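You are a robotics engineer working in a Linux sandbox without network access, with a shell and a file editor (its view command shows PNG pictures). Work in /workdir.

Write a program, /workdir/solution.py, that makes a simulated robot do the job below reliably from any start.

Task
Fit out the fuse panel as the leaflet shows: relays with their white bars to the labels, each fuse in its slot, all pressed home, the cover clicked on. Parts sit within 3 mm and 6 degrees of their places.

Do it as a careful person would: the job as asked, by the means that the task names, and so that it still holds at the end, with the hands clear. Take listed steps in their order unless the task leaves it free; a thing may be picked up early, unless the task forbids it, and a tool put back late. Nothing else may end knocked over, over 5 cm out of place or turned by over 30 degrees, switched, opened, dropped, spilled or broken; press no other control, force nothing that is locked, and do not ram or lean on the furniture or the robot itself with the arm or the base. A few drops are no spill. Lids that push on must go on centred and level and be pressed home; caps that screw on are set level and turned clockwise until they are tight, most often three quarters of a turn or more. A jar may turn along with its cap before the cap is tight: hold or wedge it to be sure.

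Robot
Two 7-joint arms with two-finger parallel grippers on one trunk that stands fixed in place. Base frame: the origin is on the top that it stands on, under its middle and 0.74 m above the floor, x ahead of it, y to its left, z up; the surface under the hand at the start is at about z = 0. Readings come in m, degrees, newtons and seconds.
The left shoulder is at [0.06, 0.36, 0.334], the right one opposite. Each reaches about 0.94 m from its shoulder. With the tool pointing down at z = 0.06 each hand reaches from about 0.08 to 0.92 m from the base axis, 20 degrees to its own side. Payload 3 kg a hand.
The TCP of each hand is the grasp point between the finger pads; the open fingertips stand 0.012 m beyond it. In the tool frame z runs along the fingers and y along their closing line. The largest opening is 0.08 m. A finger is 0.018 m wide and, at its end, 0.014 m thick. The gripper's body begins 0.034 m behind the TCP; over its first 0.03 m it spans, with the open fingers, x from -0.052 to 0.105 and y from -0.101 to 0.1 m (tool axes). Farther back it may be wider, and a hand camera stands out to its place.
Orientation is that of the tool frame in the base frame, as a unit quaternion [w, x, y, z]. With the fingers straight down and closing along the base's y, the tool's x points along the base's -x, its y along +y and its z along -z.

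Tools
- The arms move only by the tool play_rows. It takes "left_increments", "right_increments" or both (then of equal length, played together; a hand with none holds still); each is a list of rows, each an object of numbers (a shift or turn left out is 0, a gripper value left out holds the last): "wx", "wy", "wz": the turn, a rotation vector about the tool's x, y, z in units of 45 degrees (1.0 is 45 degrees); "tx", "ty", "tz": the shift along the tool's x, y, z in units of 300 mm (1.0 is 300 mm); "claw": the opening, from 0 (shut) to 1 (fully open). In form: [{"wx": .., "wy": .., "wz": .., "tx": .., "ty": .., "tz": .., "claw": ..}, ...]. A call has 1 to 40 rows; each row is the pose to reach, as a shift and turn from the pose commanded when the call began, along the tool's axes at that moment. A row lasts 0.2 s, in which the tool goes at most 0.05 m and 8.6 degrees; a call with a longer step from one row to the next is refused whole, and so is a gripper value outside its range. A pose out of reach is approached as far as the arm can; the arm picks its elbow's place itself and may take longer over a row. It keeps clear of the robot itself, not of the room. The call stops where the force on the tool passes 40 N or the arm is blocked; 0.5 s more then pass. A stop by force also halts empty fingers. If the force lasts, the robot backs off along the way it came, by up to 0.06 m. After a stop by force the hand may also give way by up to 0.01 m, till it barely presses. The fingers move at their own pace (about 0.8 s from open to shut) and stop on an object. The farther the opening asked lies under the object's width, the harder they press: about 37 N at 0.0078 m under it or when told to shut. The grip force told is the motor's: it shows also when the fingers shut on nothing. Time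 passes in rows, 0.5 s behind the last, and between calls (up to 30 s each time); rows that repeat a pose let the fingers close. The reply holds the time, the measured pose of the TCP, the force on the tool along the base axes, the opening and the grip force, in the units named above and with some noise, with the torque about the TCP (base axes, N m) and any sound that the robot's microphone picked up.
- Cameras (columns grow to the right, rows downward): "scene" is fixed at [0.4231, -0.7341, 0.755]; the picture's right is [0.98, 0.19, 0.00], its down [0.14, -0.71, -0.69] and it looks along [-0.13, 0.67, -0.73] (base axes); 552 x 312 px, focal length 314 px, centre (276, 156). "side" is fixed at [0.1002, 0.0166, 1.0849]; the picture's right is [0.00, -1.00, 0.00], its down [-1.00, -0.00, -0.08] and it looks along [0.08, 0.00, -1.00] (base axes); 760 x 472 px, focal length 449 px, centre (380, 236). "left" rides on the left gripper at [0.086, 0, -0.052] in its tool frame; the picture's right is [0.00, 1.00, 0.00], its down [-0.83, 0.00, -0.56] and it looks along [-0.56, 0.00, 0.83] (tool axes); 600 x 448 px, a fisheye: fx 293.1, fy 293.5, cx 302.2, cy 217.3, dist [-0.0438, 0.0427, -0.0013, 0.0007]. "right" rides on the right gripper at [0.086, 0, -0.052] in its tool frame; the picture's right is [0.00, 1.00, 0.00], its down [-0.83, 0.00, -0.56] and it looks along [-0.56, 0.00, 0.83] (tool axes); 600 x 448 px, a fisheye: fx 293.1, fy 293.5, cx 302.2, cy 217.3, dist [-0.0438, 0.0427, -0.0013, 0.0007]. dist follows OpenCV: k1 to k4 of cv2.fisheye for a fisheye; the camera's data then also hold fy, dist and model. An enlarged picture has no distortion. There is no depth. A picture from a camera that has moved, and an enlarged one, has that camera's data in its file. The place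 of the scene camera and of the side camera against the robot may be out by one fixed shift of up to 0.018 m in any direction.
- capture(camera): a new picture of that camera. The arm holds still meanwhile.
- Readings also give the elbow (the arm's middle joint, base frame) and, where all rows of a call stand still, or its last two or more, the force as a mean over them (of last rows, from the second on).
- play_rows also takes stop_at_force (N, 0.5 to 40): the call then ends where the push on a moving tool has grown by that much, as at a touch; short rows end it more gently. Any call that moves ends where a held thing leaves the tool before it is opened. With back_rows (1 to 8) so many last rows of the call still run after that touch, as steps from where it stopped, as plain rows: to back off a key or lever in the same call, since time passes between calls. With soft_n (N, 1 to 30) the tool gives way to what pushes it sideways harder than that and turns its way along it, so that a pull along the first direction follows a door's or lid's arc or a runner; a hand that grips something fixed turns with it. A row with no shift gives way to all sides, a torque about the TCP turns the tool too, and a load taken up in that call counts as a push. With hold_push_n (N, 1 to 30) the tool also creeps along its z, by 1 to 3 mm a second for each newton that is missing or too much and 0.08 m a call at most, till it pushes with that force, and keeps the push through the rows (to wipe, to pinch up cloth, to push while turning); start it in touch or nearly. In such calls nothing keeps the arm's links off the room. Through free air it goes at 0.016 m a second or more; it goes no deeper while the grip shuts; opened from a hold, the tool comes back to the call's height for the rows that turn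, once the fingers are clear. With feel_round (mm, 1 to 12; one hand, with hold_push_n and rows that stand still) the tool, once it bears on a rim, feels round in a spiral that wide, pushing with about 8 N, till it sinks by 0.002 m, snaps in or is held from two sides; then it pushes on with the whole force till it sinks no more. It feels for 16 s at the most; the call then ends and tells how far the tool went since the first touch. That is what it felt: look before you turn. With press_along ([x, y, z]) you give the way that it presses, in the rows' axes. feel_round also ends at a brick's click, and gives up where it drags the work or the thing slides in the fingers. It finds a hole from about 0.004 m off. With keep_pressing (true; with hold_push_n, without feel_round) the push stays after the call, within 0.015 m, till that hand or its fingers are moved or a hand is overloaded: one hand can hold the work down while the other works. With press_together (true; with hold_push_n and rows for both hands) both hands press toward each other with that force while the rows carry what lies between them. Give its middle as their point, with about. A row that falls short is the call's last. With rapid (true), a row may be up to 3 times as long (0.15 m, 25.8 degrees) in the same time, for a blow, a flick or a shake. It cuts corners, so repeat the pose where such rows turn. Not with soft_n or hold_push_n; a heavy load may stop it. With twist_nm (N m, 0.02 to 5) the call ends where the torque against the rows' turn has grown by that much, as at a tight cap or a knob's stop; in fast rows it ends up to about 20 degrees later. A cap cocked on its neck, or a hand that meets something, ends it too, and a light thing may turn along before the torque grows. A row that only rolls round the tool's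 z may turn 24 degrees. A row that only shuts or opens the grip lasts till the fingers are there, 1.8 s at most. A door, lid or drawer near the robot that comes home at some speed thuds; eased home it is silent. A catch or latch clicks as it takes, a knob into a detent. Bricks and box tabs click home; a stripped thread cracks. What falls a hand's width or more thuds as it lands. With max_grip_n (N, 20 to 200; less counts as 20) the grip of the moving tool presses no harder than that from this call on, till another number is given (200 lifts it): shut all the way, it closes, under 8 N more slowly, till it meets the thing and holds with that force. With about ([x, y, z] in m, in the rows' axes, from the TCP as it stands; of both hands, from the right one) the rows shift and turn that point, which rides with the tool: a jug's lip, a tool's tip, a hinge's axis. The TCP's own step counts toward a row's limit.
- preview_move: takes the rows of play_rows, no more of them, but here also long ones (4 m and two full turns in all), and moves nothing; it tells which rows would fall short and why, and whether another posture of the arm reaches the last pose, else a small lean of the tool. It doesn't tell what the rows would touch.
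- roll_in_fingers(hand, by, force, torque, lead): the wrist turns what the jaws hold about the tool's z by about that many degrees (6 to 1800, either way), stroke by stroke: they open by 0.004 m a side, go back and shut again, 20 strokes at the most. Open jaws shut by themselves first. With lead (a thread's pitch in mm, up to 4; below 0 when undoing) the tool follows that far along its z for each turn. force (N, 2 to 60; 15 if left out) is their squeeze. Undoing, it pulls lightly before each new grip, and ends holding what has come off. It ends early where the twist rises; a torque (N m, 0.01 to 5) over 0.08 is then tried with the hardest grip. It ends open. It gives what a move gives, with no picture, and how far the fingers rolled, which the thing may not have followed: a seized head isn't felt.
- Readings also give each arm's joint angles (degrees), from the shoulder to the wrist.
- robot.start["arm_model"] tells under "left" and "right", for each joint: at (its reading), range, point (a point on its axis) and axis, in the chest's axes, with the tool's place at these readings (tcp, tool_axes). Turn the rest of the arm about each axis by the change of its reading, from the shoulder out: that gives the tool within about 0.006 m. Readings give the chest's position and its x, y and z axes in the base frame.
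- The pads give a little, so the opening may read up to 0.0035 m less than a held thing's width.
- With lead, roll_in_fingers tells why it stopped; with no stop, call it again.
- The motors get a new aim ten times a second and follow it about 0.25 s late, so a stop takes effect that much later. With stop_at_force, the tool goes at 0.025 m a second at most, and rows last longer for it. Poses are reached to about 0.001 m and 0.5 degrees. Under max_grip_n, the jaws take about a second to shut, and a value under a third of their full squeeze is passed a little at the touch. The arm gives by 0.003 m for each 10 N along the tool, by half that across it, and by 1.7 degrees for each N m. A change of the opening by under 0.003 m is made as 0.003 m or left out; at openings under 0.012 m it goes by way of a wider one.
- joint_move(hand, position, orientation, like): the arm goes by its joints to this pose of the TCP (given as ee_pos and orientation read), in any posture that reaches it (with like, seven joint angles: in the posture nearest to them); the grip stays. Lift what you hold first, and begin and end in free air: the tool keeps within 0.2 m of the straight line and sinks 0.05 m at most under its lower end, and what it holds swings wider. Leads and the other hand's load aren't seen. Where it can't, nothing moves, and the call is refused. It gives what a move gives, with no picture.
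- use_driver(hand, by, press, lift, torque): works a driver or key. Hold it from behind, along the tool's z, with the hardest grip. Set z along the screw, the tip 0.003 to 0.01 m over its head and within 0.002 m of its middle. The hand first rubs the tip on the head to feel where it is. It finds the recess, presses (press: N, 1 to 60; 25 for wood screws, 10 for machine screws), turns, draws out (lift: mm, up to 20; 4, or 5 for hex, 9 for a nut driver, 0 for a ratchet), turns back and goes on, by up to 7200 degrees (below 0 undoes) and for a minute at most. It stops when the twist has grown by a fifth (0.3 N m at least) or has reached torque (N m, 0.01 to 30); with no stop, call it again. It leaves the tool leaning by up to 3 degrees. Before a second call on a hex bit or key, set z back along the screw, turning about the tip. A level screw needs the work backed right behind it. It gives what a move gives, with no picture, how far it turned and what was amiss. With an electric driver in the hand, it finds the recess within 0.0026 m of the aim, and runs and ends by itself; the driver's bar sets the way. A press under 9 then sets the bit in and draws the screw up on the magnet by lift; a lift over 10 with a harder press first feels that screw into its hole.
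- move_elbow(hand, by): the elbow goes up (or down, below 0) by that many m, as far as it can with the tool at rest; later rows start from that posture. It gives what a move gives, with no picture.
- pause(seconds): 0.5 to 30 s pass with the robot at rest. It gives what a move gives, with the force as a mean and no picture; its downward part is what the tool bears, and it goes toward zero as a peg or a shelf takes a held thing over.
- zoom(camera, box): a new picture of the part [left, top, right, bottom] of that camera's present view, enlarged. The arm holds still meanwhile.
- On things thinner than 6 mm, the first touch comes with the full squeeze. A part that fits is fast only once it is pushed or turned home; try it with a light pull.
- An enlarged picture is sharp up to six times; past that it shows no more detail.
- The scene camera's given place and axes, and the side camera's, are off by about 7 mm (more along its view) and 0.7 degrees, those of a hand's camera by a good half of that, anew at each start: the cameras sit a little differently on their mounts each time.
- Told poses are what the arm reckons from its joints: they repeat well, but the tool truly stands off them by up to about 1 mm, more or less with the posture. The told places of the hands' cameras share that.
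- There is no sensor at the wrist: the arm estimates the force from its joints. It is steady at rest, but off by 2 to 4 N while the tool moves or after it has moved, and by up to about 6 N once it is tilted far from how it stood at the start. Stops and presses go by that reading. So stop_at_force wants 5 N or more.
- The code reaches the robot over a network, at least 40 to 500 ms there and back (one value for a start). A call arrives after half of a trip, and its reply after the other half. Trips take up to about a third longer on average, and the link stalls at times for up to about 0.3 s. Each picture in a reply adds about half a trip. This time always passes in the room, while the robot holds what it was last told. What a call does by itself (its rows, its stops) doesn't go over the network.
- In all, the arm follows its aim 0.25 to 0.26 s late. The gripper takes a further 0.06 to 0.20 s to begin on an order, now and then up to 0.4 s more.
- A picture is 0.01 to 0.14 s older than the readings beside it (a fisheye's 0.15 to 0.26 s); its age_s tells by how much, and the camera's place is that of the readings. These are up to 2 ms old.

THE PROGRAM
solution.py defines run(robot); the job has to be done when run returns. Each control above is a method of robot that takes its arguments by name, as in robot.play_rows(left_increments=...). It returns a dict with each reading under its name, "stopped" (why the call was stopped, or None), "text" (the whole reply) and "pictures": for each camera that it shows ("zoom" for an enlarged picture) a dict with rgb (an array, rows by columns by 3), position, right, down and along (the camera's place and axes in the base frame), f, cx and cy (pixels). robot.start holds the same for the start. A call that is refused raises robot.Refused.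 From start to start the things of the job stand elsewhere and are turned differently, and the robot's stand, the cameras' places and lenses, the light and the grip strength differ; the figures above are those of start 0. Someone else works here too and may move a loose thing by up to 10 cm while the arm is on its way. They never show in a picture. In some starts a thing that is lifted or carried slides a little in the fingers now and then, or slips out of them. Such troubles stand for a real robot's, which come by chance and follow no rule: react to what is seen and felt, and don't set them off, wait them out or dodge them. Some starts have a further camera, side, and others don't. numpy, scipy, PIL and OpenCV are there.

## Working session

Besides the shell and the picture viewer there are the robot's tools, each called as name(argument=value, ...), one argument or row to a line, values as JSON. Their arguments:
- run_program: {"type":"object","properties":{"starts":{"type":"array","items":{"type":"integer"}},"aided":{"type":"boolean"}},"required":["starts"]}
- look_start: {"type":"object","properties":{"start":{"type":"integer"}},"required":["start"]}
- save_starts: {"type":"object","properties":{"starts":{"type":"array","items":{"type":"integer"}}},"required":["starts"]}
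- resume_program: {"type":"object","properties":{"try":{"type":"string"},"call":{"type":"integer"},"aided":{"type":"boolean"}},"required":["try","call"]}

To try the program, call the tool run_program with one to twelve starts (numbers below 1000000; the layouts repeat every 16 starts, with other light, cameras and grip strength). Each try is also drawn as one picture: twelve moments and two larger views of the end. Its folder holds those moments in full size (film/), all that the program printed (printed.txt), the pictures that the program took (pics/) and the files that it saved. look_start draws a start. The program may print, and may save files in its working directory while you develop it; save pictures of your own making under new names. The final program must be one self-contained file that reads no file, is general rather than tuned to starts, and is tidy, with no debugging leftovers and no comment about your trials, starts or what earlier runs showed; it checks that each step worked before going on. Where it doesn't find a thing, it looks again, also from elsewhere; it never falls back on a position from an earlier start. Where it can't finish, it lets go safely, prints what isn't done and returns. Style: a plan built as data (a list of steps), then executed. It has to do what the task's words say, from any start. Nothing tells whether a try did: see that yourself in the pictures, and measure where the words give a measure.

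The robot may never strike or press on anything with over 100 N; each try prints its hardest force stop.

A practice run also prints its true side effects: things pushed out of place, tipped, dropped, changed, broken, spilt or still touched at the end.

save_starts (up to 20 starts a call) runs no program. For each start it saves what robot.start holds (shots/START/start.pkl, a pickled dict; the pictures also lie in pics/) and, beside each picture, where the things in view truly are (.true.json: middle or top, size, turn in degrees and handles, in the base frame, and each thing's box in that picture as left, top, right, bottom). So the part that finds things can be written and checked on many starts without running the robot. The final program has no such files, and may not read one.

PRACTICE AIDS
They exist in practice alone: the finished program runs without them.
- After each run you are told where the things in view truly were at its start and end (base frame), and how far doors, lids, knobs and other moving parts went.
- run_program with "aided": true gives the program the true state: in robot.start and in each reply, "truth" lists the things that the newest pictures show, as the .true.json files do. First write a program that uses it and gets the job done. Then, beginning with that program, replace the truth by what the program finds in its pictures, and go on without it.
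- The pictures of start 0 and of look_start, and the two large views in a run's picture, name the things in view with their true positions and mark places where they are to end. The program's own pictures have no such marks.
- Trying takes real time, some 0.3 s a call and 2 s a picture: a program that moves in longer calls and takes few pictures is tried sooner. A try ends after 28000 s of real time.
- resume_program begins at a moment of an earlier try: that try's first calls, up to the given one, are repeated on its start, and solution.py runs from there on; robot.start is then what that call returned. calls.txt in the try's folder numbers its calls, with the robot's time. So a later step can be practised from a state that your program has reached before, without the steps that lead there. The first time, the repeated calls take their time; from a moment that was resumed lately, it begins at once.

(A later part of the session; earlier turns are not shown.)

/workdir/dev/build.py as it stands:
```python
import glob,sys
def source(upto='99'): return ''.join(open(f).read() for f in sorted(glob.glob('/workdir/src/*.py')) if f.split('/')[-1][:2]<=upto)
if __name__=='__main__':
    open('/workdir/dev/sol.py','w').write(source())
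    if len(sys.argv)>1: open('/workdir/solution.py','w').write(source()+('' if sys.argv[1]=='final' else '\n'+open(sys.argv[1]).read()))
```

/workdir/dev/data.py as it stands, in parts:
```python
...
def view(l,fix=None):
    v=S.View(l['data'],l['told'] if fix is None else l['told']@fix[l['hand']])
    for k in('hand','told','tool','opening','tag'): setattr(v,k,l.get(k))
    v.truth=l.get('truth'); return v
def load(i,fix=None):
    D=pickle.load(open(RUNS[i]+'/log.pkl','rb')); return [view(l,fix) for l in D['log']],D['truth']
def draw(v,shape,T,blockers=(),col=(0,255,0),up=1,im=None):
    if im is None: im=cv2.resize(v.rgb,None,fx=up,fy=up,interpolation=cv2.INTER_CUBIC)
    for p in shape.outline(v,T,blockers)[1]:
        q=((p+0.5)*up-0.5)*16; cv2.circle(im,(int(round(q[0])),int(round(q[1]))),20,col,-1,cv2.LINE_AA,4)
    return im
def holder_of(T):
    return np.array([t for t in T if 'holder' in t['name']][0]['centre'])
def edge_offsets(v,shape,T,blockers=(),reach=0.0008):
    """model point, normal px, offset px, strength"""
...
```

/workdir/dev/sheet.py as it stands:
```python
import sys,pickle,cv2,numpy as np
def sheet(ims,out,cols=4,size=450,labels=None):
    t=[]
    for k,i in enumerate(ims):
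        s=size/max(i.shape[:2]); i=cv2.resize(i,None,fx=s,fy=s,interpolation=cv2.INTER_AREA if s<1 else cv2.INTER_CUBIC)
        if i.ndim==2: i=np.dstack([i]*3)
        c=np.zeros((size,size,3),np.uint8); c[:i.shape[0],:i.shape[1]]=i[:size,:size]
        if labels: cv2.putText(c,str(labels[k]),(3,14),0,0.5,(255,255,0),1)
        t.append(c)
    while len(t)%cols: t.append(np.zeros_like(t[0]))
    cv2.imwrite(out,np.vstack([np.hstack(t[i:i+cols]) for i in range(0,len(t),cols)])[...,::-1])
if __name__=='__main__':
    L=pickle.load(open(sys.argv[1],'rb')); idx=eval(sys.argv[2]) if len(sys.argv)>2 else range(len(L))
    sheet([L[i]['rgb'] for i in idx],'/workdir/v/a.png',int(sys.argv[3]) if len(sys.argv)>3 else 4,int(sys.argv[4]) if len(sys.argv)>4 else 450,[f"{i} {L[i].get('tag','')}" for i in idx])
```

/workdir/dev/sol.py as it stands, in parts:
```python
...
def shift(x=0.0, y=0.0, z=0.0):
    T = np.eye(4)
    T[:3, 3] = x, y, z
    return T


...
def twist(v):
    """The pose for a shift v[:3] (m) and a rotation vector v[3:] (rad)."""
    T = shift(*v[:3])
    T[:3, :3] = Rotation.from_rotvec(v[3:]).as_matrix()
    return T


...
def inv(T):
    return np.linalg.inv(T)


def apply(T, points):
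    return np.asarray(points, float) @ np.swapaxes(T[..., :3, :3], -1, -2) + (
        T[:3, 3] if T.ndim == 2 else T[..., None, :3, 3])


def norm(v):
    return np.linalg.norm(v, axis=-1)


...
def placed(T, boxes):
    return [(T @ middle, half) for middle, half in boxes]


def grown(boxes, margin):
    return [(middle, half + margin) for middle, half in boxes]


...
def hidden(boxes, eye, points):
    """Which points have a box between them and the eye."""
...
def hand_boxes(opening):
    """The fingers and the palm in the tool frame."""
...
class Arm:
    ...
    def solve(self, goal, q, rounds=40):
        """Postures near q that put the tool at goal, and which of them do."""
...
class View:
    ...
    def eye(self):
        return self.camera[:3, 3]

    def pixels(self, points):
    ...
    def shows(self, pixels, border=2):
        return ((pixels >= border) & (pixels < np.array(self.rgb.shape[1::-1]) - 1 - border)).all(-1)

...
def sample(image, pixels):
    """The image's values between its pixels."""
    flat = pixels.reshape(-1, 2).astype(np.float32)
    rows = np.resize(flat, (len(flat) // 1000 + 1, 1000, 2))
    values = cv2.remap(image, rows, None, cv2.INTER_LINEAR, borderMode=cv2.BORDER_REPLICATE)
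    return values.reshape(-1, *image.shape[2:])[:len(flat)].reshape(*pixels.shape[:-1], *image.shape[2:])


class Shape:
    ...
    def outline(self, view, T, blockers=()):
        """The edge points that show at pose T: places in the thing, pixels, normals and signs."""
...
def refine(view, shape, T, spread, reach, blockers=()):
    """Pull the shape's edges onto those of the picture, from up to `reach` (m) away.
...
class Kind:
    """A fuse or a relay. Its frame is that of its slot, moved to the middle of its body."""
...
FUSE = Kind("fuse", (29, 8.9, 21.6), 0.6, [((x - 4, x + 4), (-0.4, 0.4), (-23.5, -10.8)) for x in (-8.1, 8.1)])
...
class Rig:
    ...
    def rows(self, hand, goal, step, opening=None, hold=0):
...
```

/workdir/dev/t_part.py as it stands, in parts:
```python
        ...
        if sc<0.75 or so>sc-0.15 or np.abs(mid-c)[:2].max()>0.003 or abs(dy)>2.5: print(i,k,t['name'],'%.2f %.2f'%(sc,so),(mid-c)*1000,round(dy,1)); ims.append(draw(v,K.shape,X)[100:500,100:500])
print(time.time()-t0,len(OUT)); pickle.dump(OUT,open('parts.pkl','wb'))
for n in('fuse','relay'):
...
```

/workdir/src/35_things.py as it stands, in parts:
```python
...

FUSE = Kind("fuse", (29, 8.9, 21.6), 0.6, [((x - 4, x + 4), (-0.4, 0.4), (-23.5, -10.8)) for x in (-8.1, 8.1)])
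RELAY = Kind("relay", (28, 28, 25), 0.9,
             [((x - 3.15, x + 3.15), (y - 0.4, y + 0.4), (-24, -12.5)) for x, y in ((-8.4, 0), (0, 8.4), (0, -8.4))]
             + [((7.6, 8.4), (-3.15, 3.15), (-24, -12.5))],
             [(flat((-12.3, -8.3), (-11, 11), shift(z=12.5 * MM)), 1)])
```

View /workdir/v/a.png

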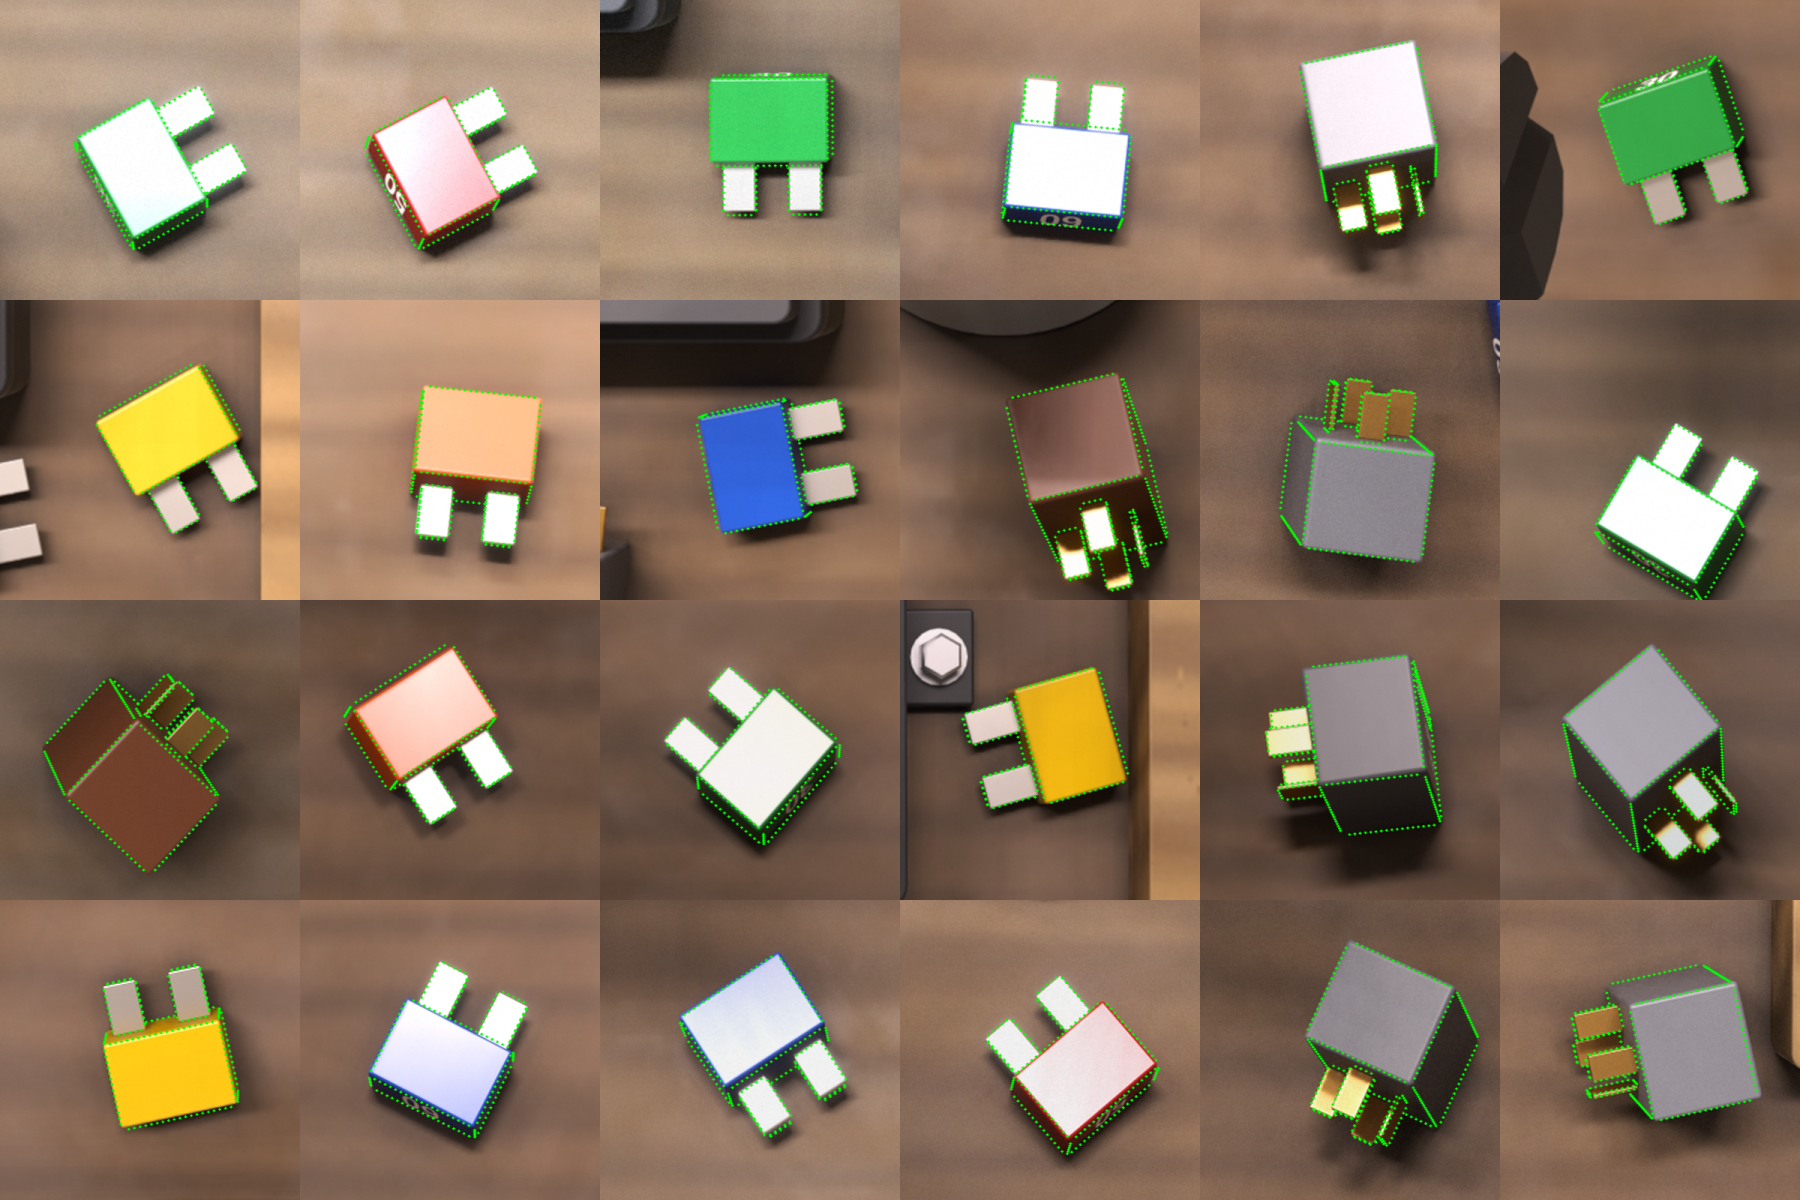

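```bash
cd /workdir/dev && cat > t_dim2.py <<'E'
from data import *
MM=0.001
FIX=pickle.load(open('fix.pkl','rb')); OUT=pickle.load(open('parts.pkl','rb')); VV={i:load(i,FIX[i])[0] for i in range(16)}
np.set_printoptions(precision=2,suppress=True,linewidth=200)
ims=[]
for i,k,n,sc,so,X,d,dy in OUT:
    if abs(dy)>5: v=VV[i][k]; print(v.truth); ims+=[v.rgb,draw(v,S.FUSE.shape,X)]
sheet(ims,'/workdir/v/a.png',4,450)
def mk(n,p):
    w,t,h,r,lw,ll,ls=p
    if n=='fuse': return S.Kind(n,(w,t,h),r,[((x-lw/2,x+lw/2),(-.4,.4),(-h/2-ll,-h/2)) for x in(-ls,ls)])
    return S.Kind(n,(w,t,h),r,[((x-lw/2,x+lw/2),(y-.4,y+.4),(-h/2-ll,-h/2)) for x,y in((-ls,0),(0,ls),(0,-ls))]+[((7.6,8.4),(-lw/2,lw/2),(-h/2-ll,-h/2))])
for n,p in(('fuse',np.array([29,8.9,21.6,0.9,8,12.7,8.1])),('relay',np.array([28,28,25,0.9,6.3,11.5,8.4]))):
  items=[[VV[i][k],X] for i,k,nn,sc,so,X,d,dy in OUT if nn==n and abs(dy)<5][::2 if n=='fuse' else 1]
  for it in range(3):
    K=mk(n,p); Ks=[mk(n,p+e*0.001) for e in np.eye(7)]; H=np.eye(7)*0.5; g=np.zeros(7); scs=[]
    for item in items:
        v,X=item; sc,X=S.refine(v,K.shape,X,[2*MM,0.5*MM,2*MM,1,3,1],0.5*MM); item[1]=X; scs.append(sc); v.known_slopes={}
        pts,px,nr,sg=K.shape.outline(v,X); _,_,off,st,_=edge_offsets(v,K.shape,X,reach=0.0005); v.known_slopes={}
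        try: A=np.array([((k.shape.outline(v,X)[1]-px)*nr).sum(1)/0.001 for k in Ks]).T
        except ValueError: continue
        B=np.array([((v.pixels(S.apply(X@S.twist(e*1e-5),pts))-px)*nr).sum(1)/1e-5 for e in np.eye(6)]).T
        w=(st>0.06)/(1+(off/1.5)**2)/4; Pp=np.diag(np.array([2*MM,0.3*MM,2*MM,0.01,0.05,0.01])**-2.)
        BB=np.linalg.inv(B.T@(w[:,None]*B)+Pp); AB=A.T@(w[:,None]*B)
        H+=A.T@(w[:,None]*A)-AB@BB@AB.T; g+=A.T@(w*off)-AB@BB@(B.T@(w*off))
    p=p+np.linalg.solve(H,g); print(n,np.mean(scs).round(3),p)
E
python3 t_dim2.py
```

```text
{'name': 'yellow fuse', 'centre': [0.182, -0.187, 0.004], 'size': [0.009, 0.029, 0.034], 'yaw': 128.0, 'tilt': 90, 'foot_top_z': [0.0, 0.009]}
{'name': 'blue fuse', 'centre': [0.246, -0.032, 0.004], 'size': [0.009, 0.029, 0.034], 'yaw': -178.0, 'tilt': 90, 'foot_top_z': [0.0, 0.009]}
fuse 0.745 [28.97  8.95 21.29  0.84  7.84 12.58  8.18]
fuse 0.806 [28.97  8.99 21.09  0.84  7.82 12.5   8.19]
fuse 0.846 [28.97  9.03 20.99  0.86  7.82 12.46  8.19]
relay 0.741 [27.75 27.71 25.12  0.66  6.13 11.41  8.4 ]
relay 0.77 [27.61 27.57 25.22  0.53  6.08 11.3   8.39]
relay 0.794 [27.56 27.49 25.34  0.48  6.06 11.22  8.39]
```

View /workdir/v/a.png

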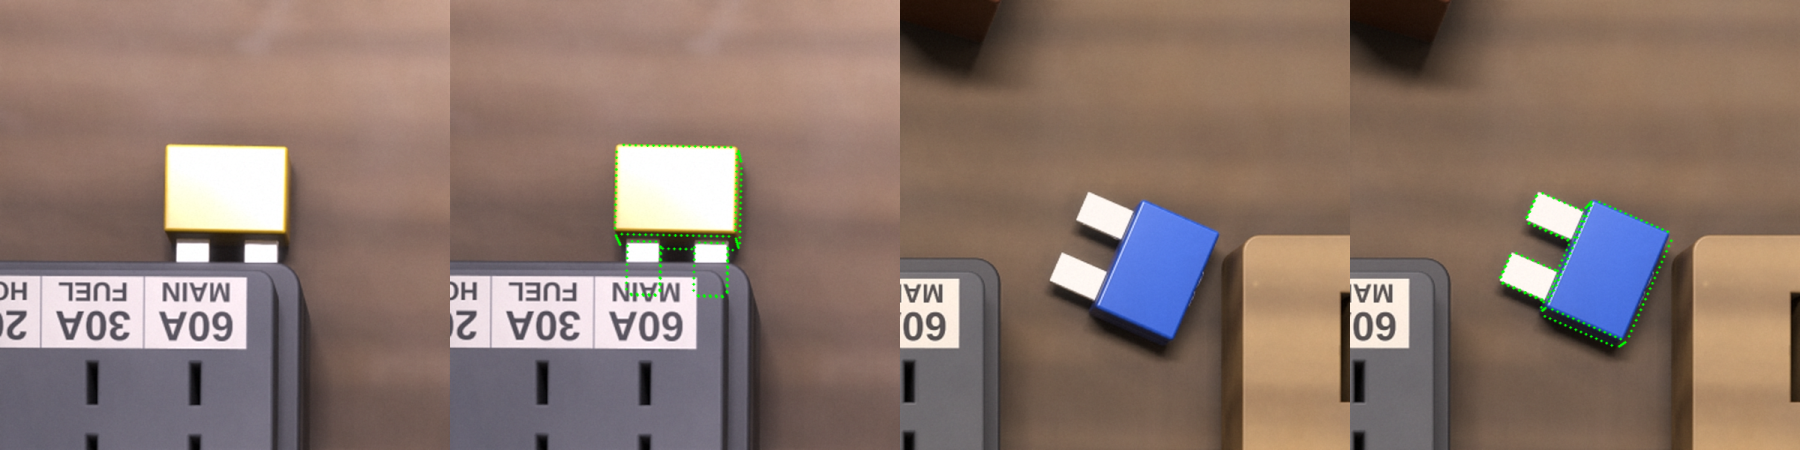

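```bash
cd /workdir && python3 - <<'E'
s=open('/workdir/src/35_things.py').read()
s=s.replace('''(29, 8.9, 21.6), 0.6, [((x - 4, x + 4), (-0.4, 0.4), (-23.5, -10.8)) for x in (-8.1, 8.1)])''','''(29, 9, 21), 0.85, [((x - 3.95, x + 3.95), (-0.4, 0.4), (-23, -10.5)) for x in (-8.15, 8.15)])''')
s=s.replace("(28, 28, 25), 0.9,","(27.8, 27.8, 25.2), 0.6,").replace("(-24, -12.5)","(-24, -12.6)").replace("shift(z=12.5 * MM)","shift(z=12.7 * MM)")
open('/workdir/src/35_things.py','w').write(s)
E
cat > src/37_chart.py <<'E'
# ---------------------------------------------------------------- charts of the table

CELL = 2 * MM
CHART = np.dstack(np.meshgrid(np.arange(-0.02, 0.70, CELL), np.arange(-0.80, 0.80, CELL), indexing="ij"))


def tones(rgb):
    """Lightness, warmth and greenness, as logarithms."""
    r, g, b = np.moveaxis(np.log(np.asarray(rgb, np.float32) + 6), -1, 0)
    return np.stack([(r + g + b) / 3, r - b, g - (r + b) / 2], -1)


def chart_of(view, z):
    """The picture laid on the level z: its tones against the table's, and how well each cell is seen."""
    points = np.dstack([CHART, np.full(CHART.shape[:2], z)])
    pixels = view.pixels(points)
    rgb = sample(cv2.GaussianBlur(view.rgb.astype(np.float32), (0, 0), 0.7), pixels)
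    steepness = (view.eye[2] - z) / norm(points - view.eye)
    seen = view.shows(pixels) & (steepness > 0.55)
    seen[seen] = ~hidden(view.hand_boxes, view.eye, points[seen])
    chart = tones(rgb)
    return chart - np.median(chart[seen & (steepness > 0.7)], 0), seen * steepness ** 8


def mosaic(views, z):
    charts, weights = zip(*(chart_of(view, z) for view in views))
    weights = np.array(weights)[..., None] ** 3
    return ((np.array(charts) * weights).sum(0) / (weights.sum(0) + 1e-12)).astype(np.float32)


E
python3 - <<'E'
s=open('/workdir/dev/data.py').read()
s=s.replace("    v.truth=l.get('truth'); return v","    v.truth=l.get('truth'); v.hand_boxes=S.placed(v.tool,S.grown(S.hand_boxes(v.opening),0.003)); return v")
open('/workdir/dev/data.py','w').write(s)
E
python3 dev/build.py; cd dev; python3 - <<'E'
from data import *
import time
FIX=pickle.load(open('fix.pkl','rb')); rows=[]
for i in (1,7,11,12):
    V,T=load(i,FIX[i]); O=[v for v in V if v.tag=='over']; t0=time.time(); m=S.mosaic(O,0.015); print(time.time()-t0)
    rows.append(np.hstack([np.clip(128+m[::-1,::-1,k]*g,0,255) for k,g in((0,100),(1,200),(2,400))]))
cv2.imwrite('../v/a.png',cv2.resize(np.vstack(rows).astype(np.uint8),None,fx=0.8,fy=0.8,interpolation=cv2.INTER_AREA))
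E
```

```text
0.9142069816589355
0.8558459281921387
0.8553459644317627
0.8112552165985107
```

View /workdir/v/a.png

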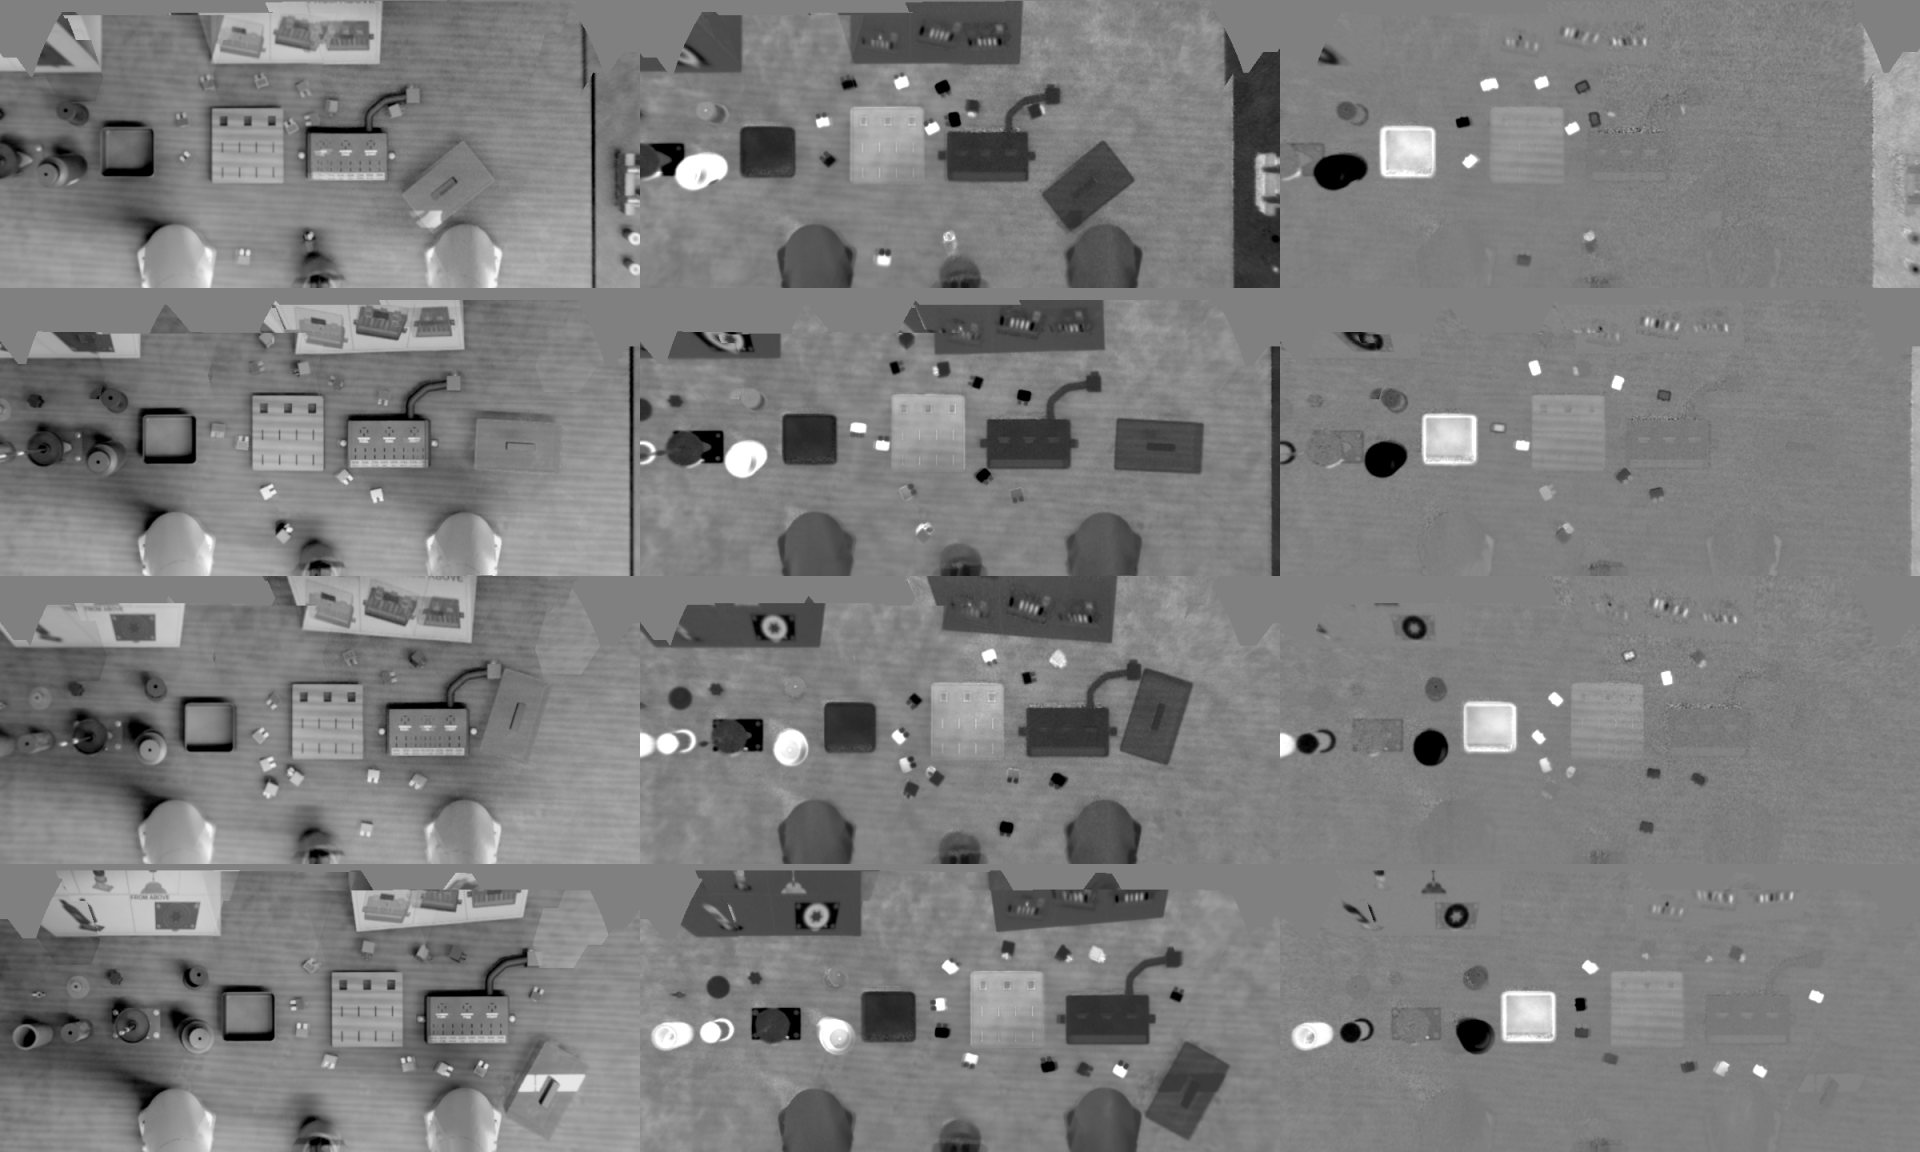

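```bash
cd /workdir/dev && python3 - <<'E'
from data import *
FIX=pickle.load(open('fix.pkl','rb')); ims=[]
L=pickle.load(open('../runs/004_start0/log.pkl','rb')); print([(k,l.get('tag')) for k,l in enumerate(L)])
for i in (0,3,4,8,10,13):
    V,T=load(i,FIX[i]); ims+=[v.rgb for v in V if v.tag=='cover']
print([t for t in T if 'clear' in t['name'] or 'leaflet' in t['name'] or 'tray' in t['name'] or 'holder' in t['name']])
ims+=[l['rgb'] for l in L[10:16]]
sheet(ims,'../v/a.png',4,480)
# mean chart round the panel at z=0.018
X,Y=np.meshgrid(np.arange(0.2,-0.1,-0.0005),np.arange(0.66,-0.22,-0.0005),indexing='ij'); acc=0;W=0
for i in range(16):
    V,T=load(i,FIX[i]); P=holder_of(T)+[-0.025,-0.249,0]
    for v in V:
        if v.tag=='over':
            pts=np.dstack([X+P[0],Y+P[1],0*X+0.018]); px=v.pixels(pts); w=((v.eye[2]/S.norm(pts-v.eye))**40*v.shows(px)*~S.hidden(v.hand_boxes,v.eye,pts.reshape(-1,3)).reshape(X.shape))[...,None]
            acc=acc+w*S.sample(v.rgb,px); W=W+w
im=np.clip(acc/(W+1e-12)*1.6,0,255).astype(np.uint8)[...,::-1].copy()
for k in range(-200,661,20):
    c=int((0.66-k/1000)/0.0005); cv2.line(im,(c,0),(c,8),(0,255,255)); 
    if k%40==0: cv2.putText(im,str(k),(c-12,22),0,0.4,(0,255,255))
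for k in range(-100,200,20):
    c=int((0.2-k/1000)/0.0005); cv2.line(im,(im.shape[1]-8,c),(im.shape[1],c),(0,255,255)); cv2.putText(im,str(k),(im.shape[1]-38,c+4),0,0.4,(0,255,255))
cv2.imwrite('../v/b.png',im)
E
```

```text
[(0, 'panel'), (1, 'panel'), (2, 'panel'), (3, 'panel'), (4, 'panel'), (5, 'panel'), (6, 'panel'), (7, 'panel'), (8, 'panel'), (9, 'panel'), (10, 'holder'), (11, 'cover'), (12, 'cover'), (13, 'cover'), (14, 'cover'), (15, 'post'), (16, 'post'), (17, 'leaf')]
[{'name': 'clear fuse panel cover', 'centre': [0.307, -0.454, 0.03], 'size': [0.204, 0.12, 0.059], 'yaw': 133.0, 'tilt': 0, 'foot_top_z': [0.0, 0.059]}, {'name': 'fuse panel leaflet', 'centre': [0.607, -0.051, 0.133], 'size': [0.42, 0.193, 0.265], 'yaw': -91.0, 'tilt': 0, 'foot_top_z': [0.0, 0.265]}, {'name': 'wooden fuse holder', 'centre': [0.335, 0.08, 0.009], 'size': [0.176, 0.186, 0.018], 'yaw': -90.0, 'tilt': 0, 'foot_top_z': [0.0, 0.018]}, {'name': 'green scrap tray', 'centre': [0.32, 0.375, 0.018], 'size': [0.13, 0.12, 0.035], 'yaw': -90.0, 'tilt': 0, 'foot_top_z': [0.0, 0.035]}, {'name': 'air cleaner leaflet', 'centre': [0.624, 0.66, 0.133], 'size': [0.42, 0.193, 0.265], 'yaw': -90.0, 'tilt': 0, 'foot_top_z': [0.0, 0.265]}]
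```

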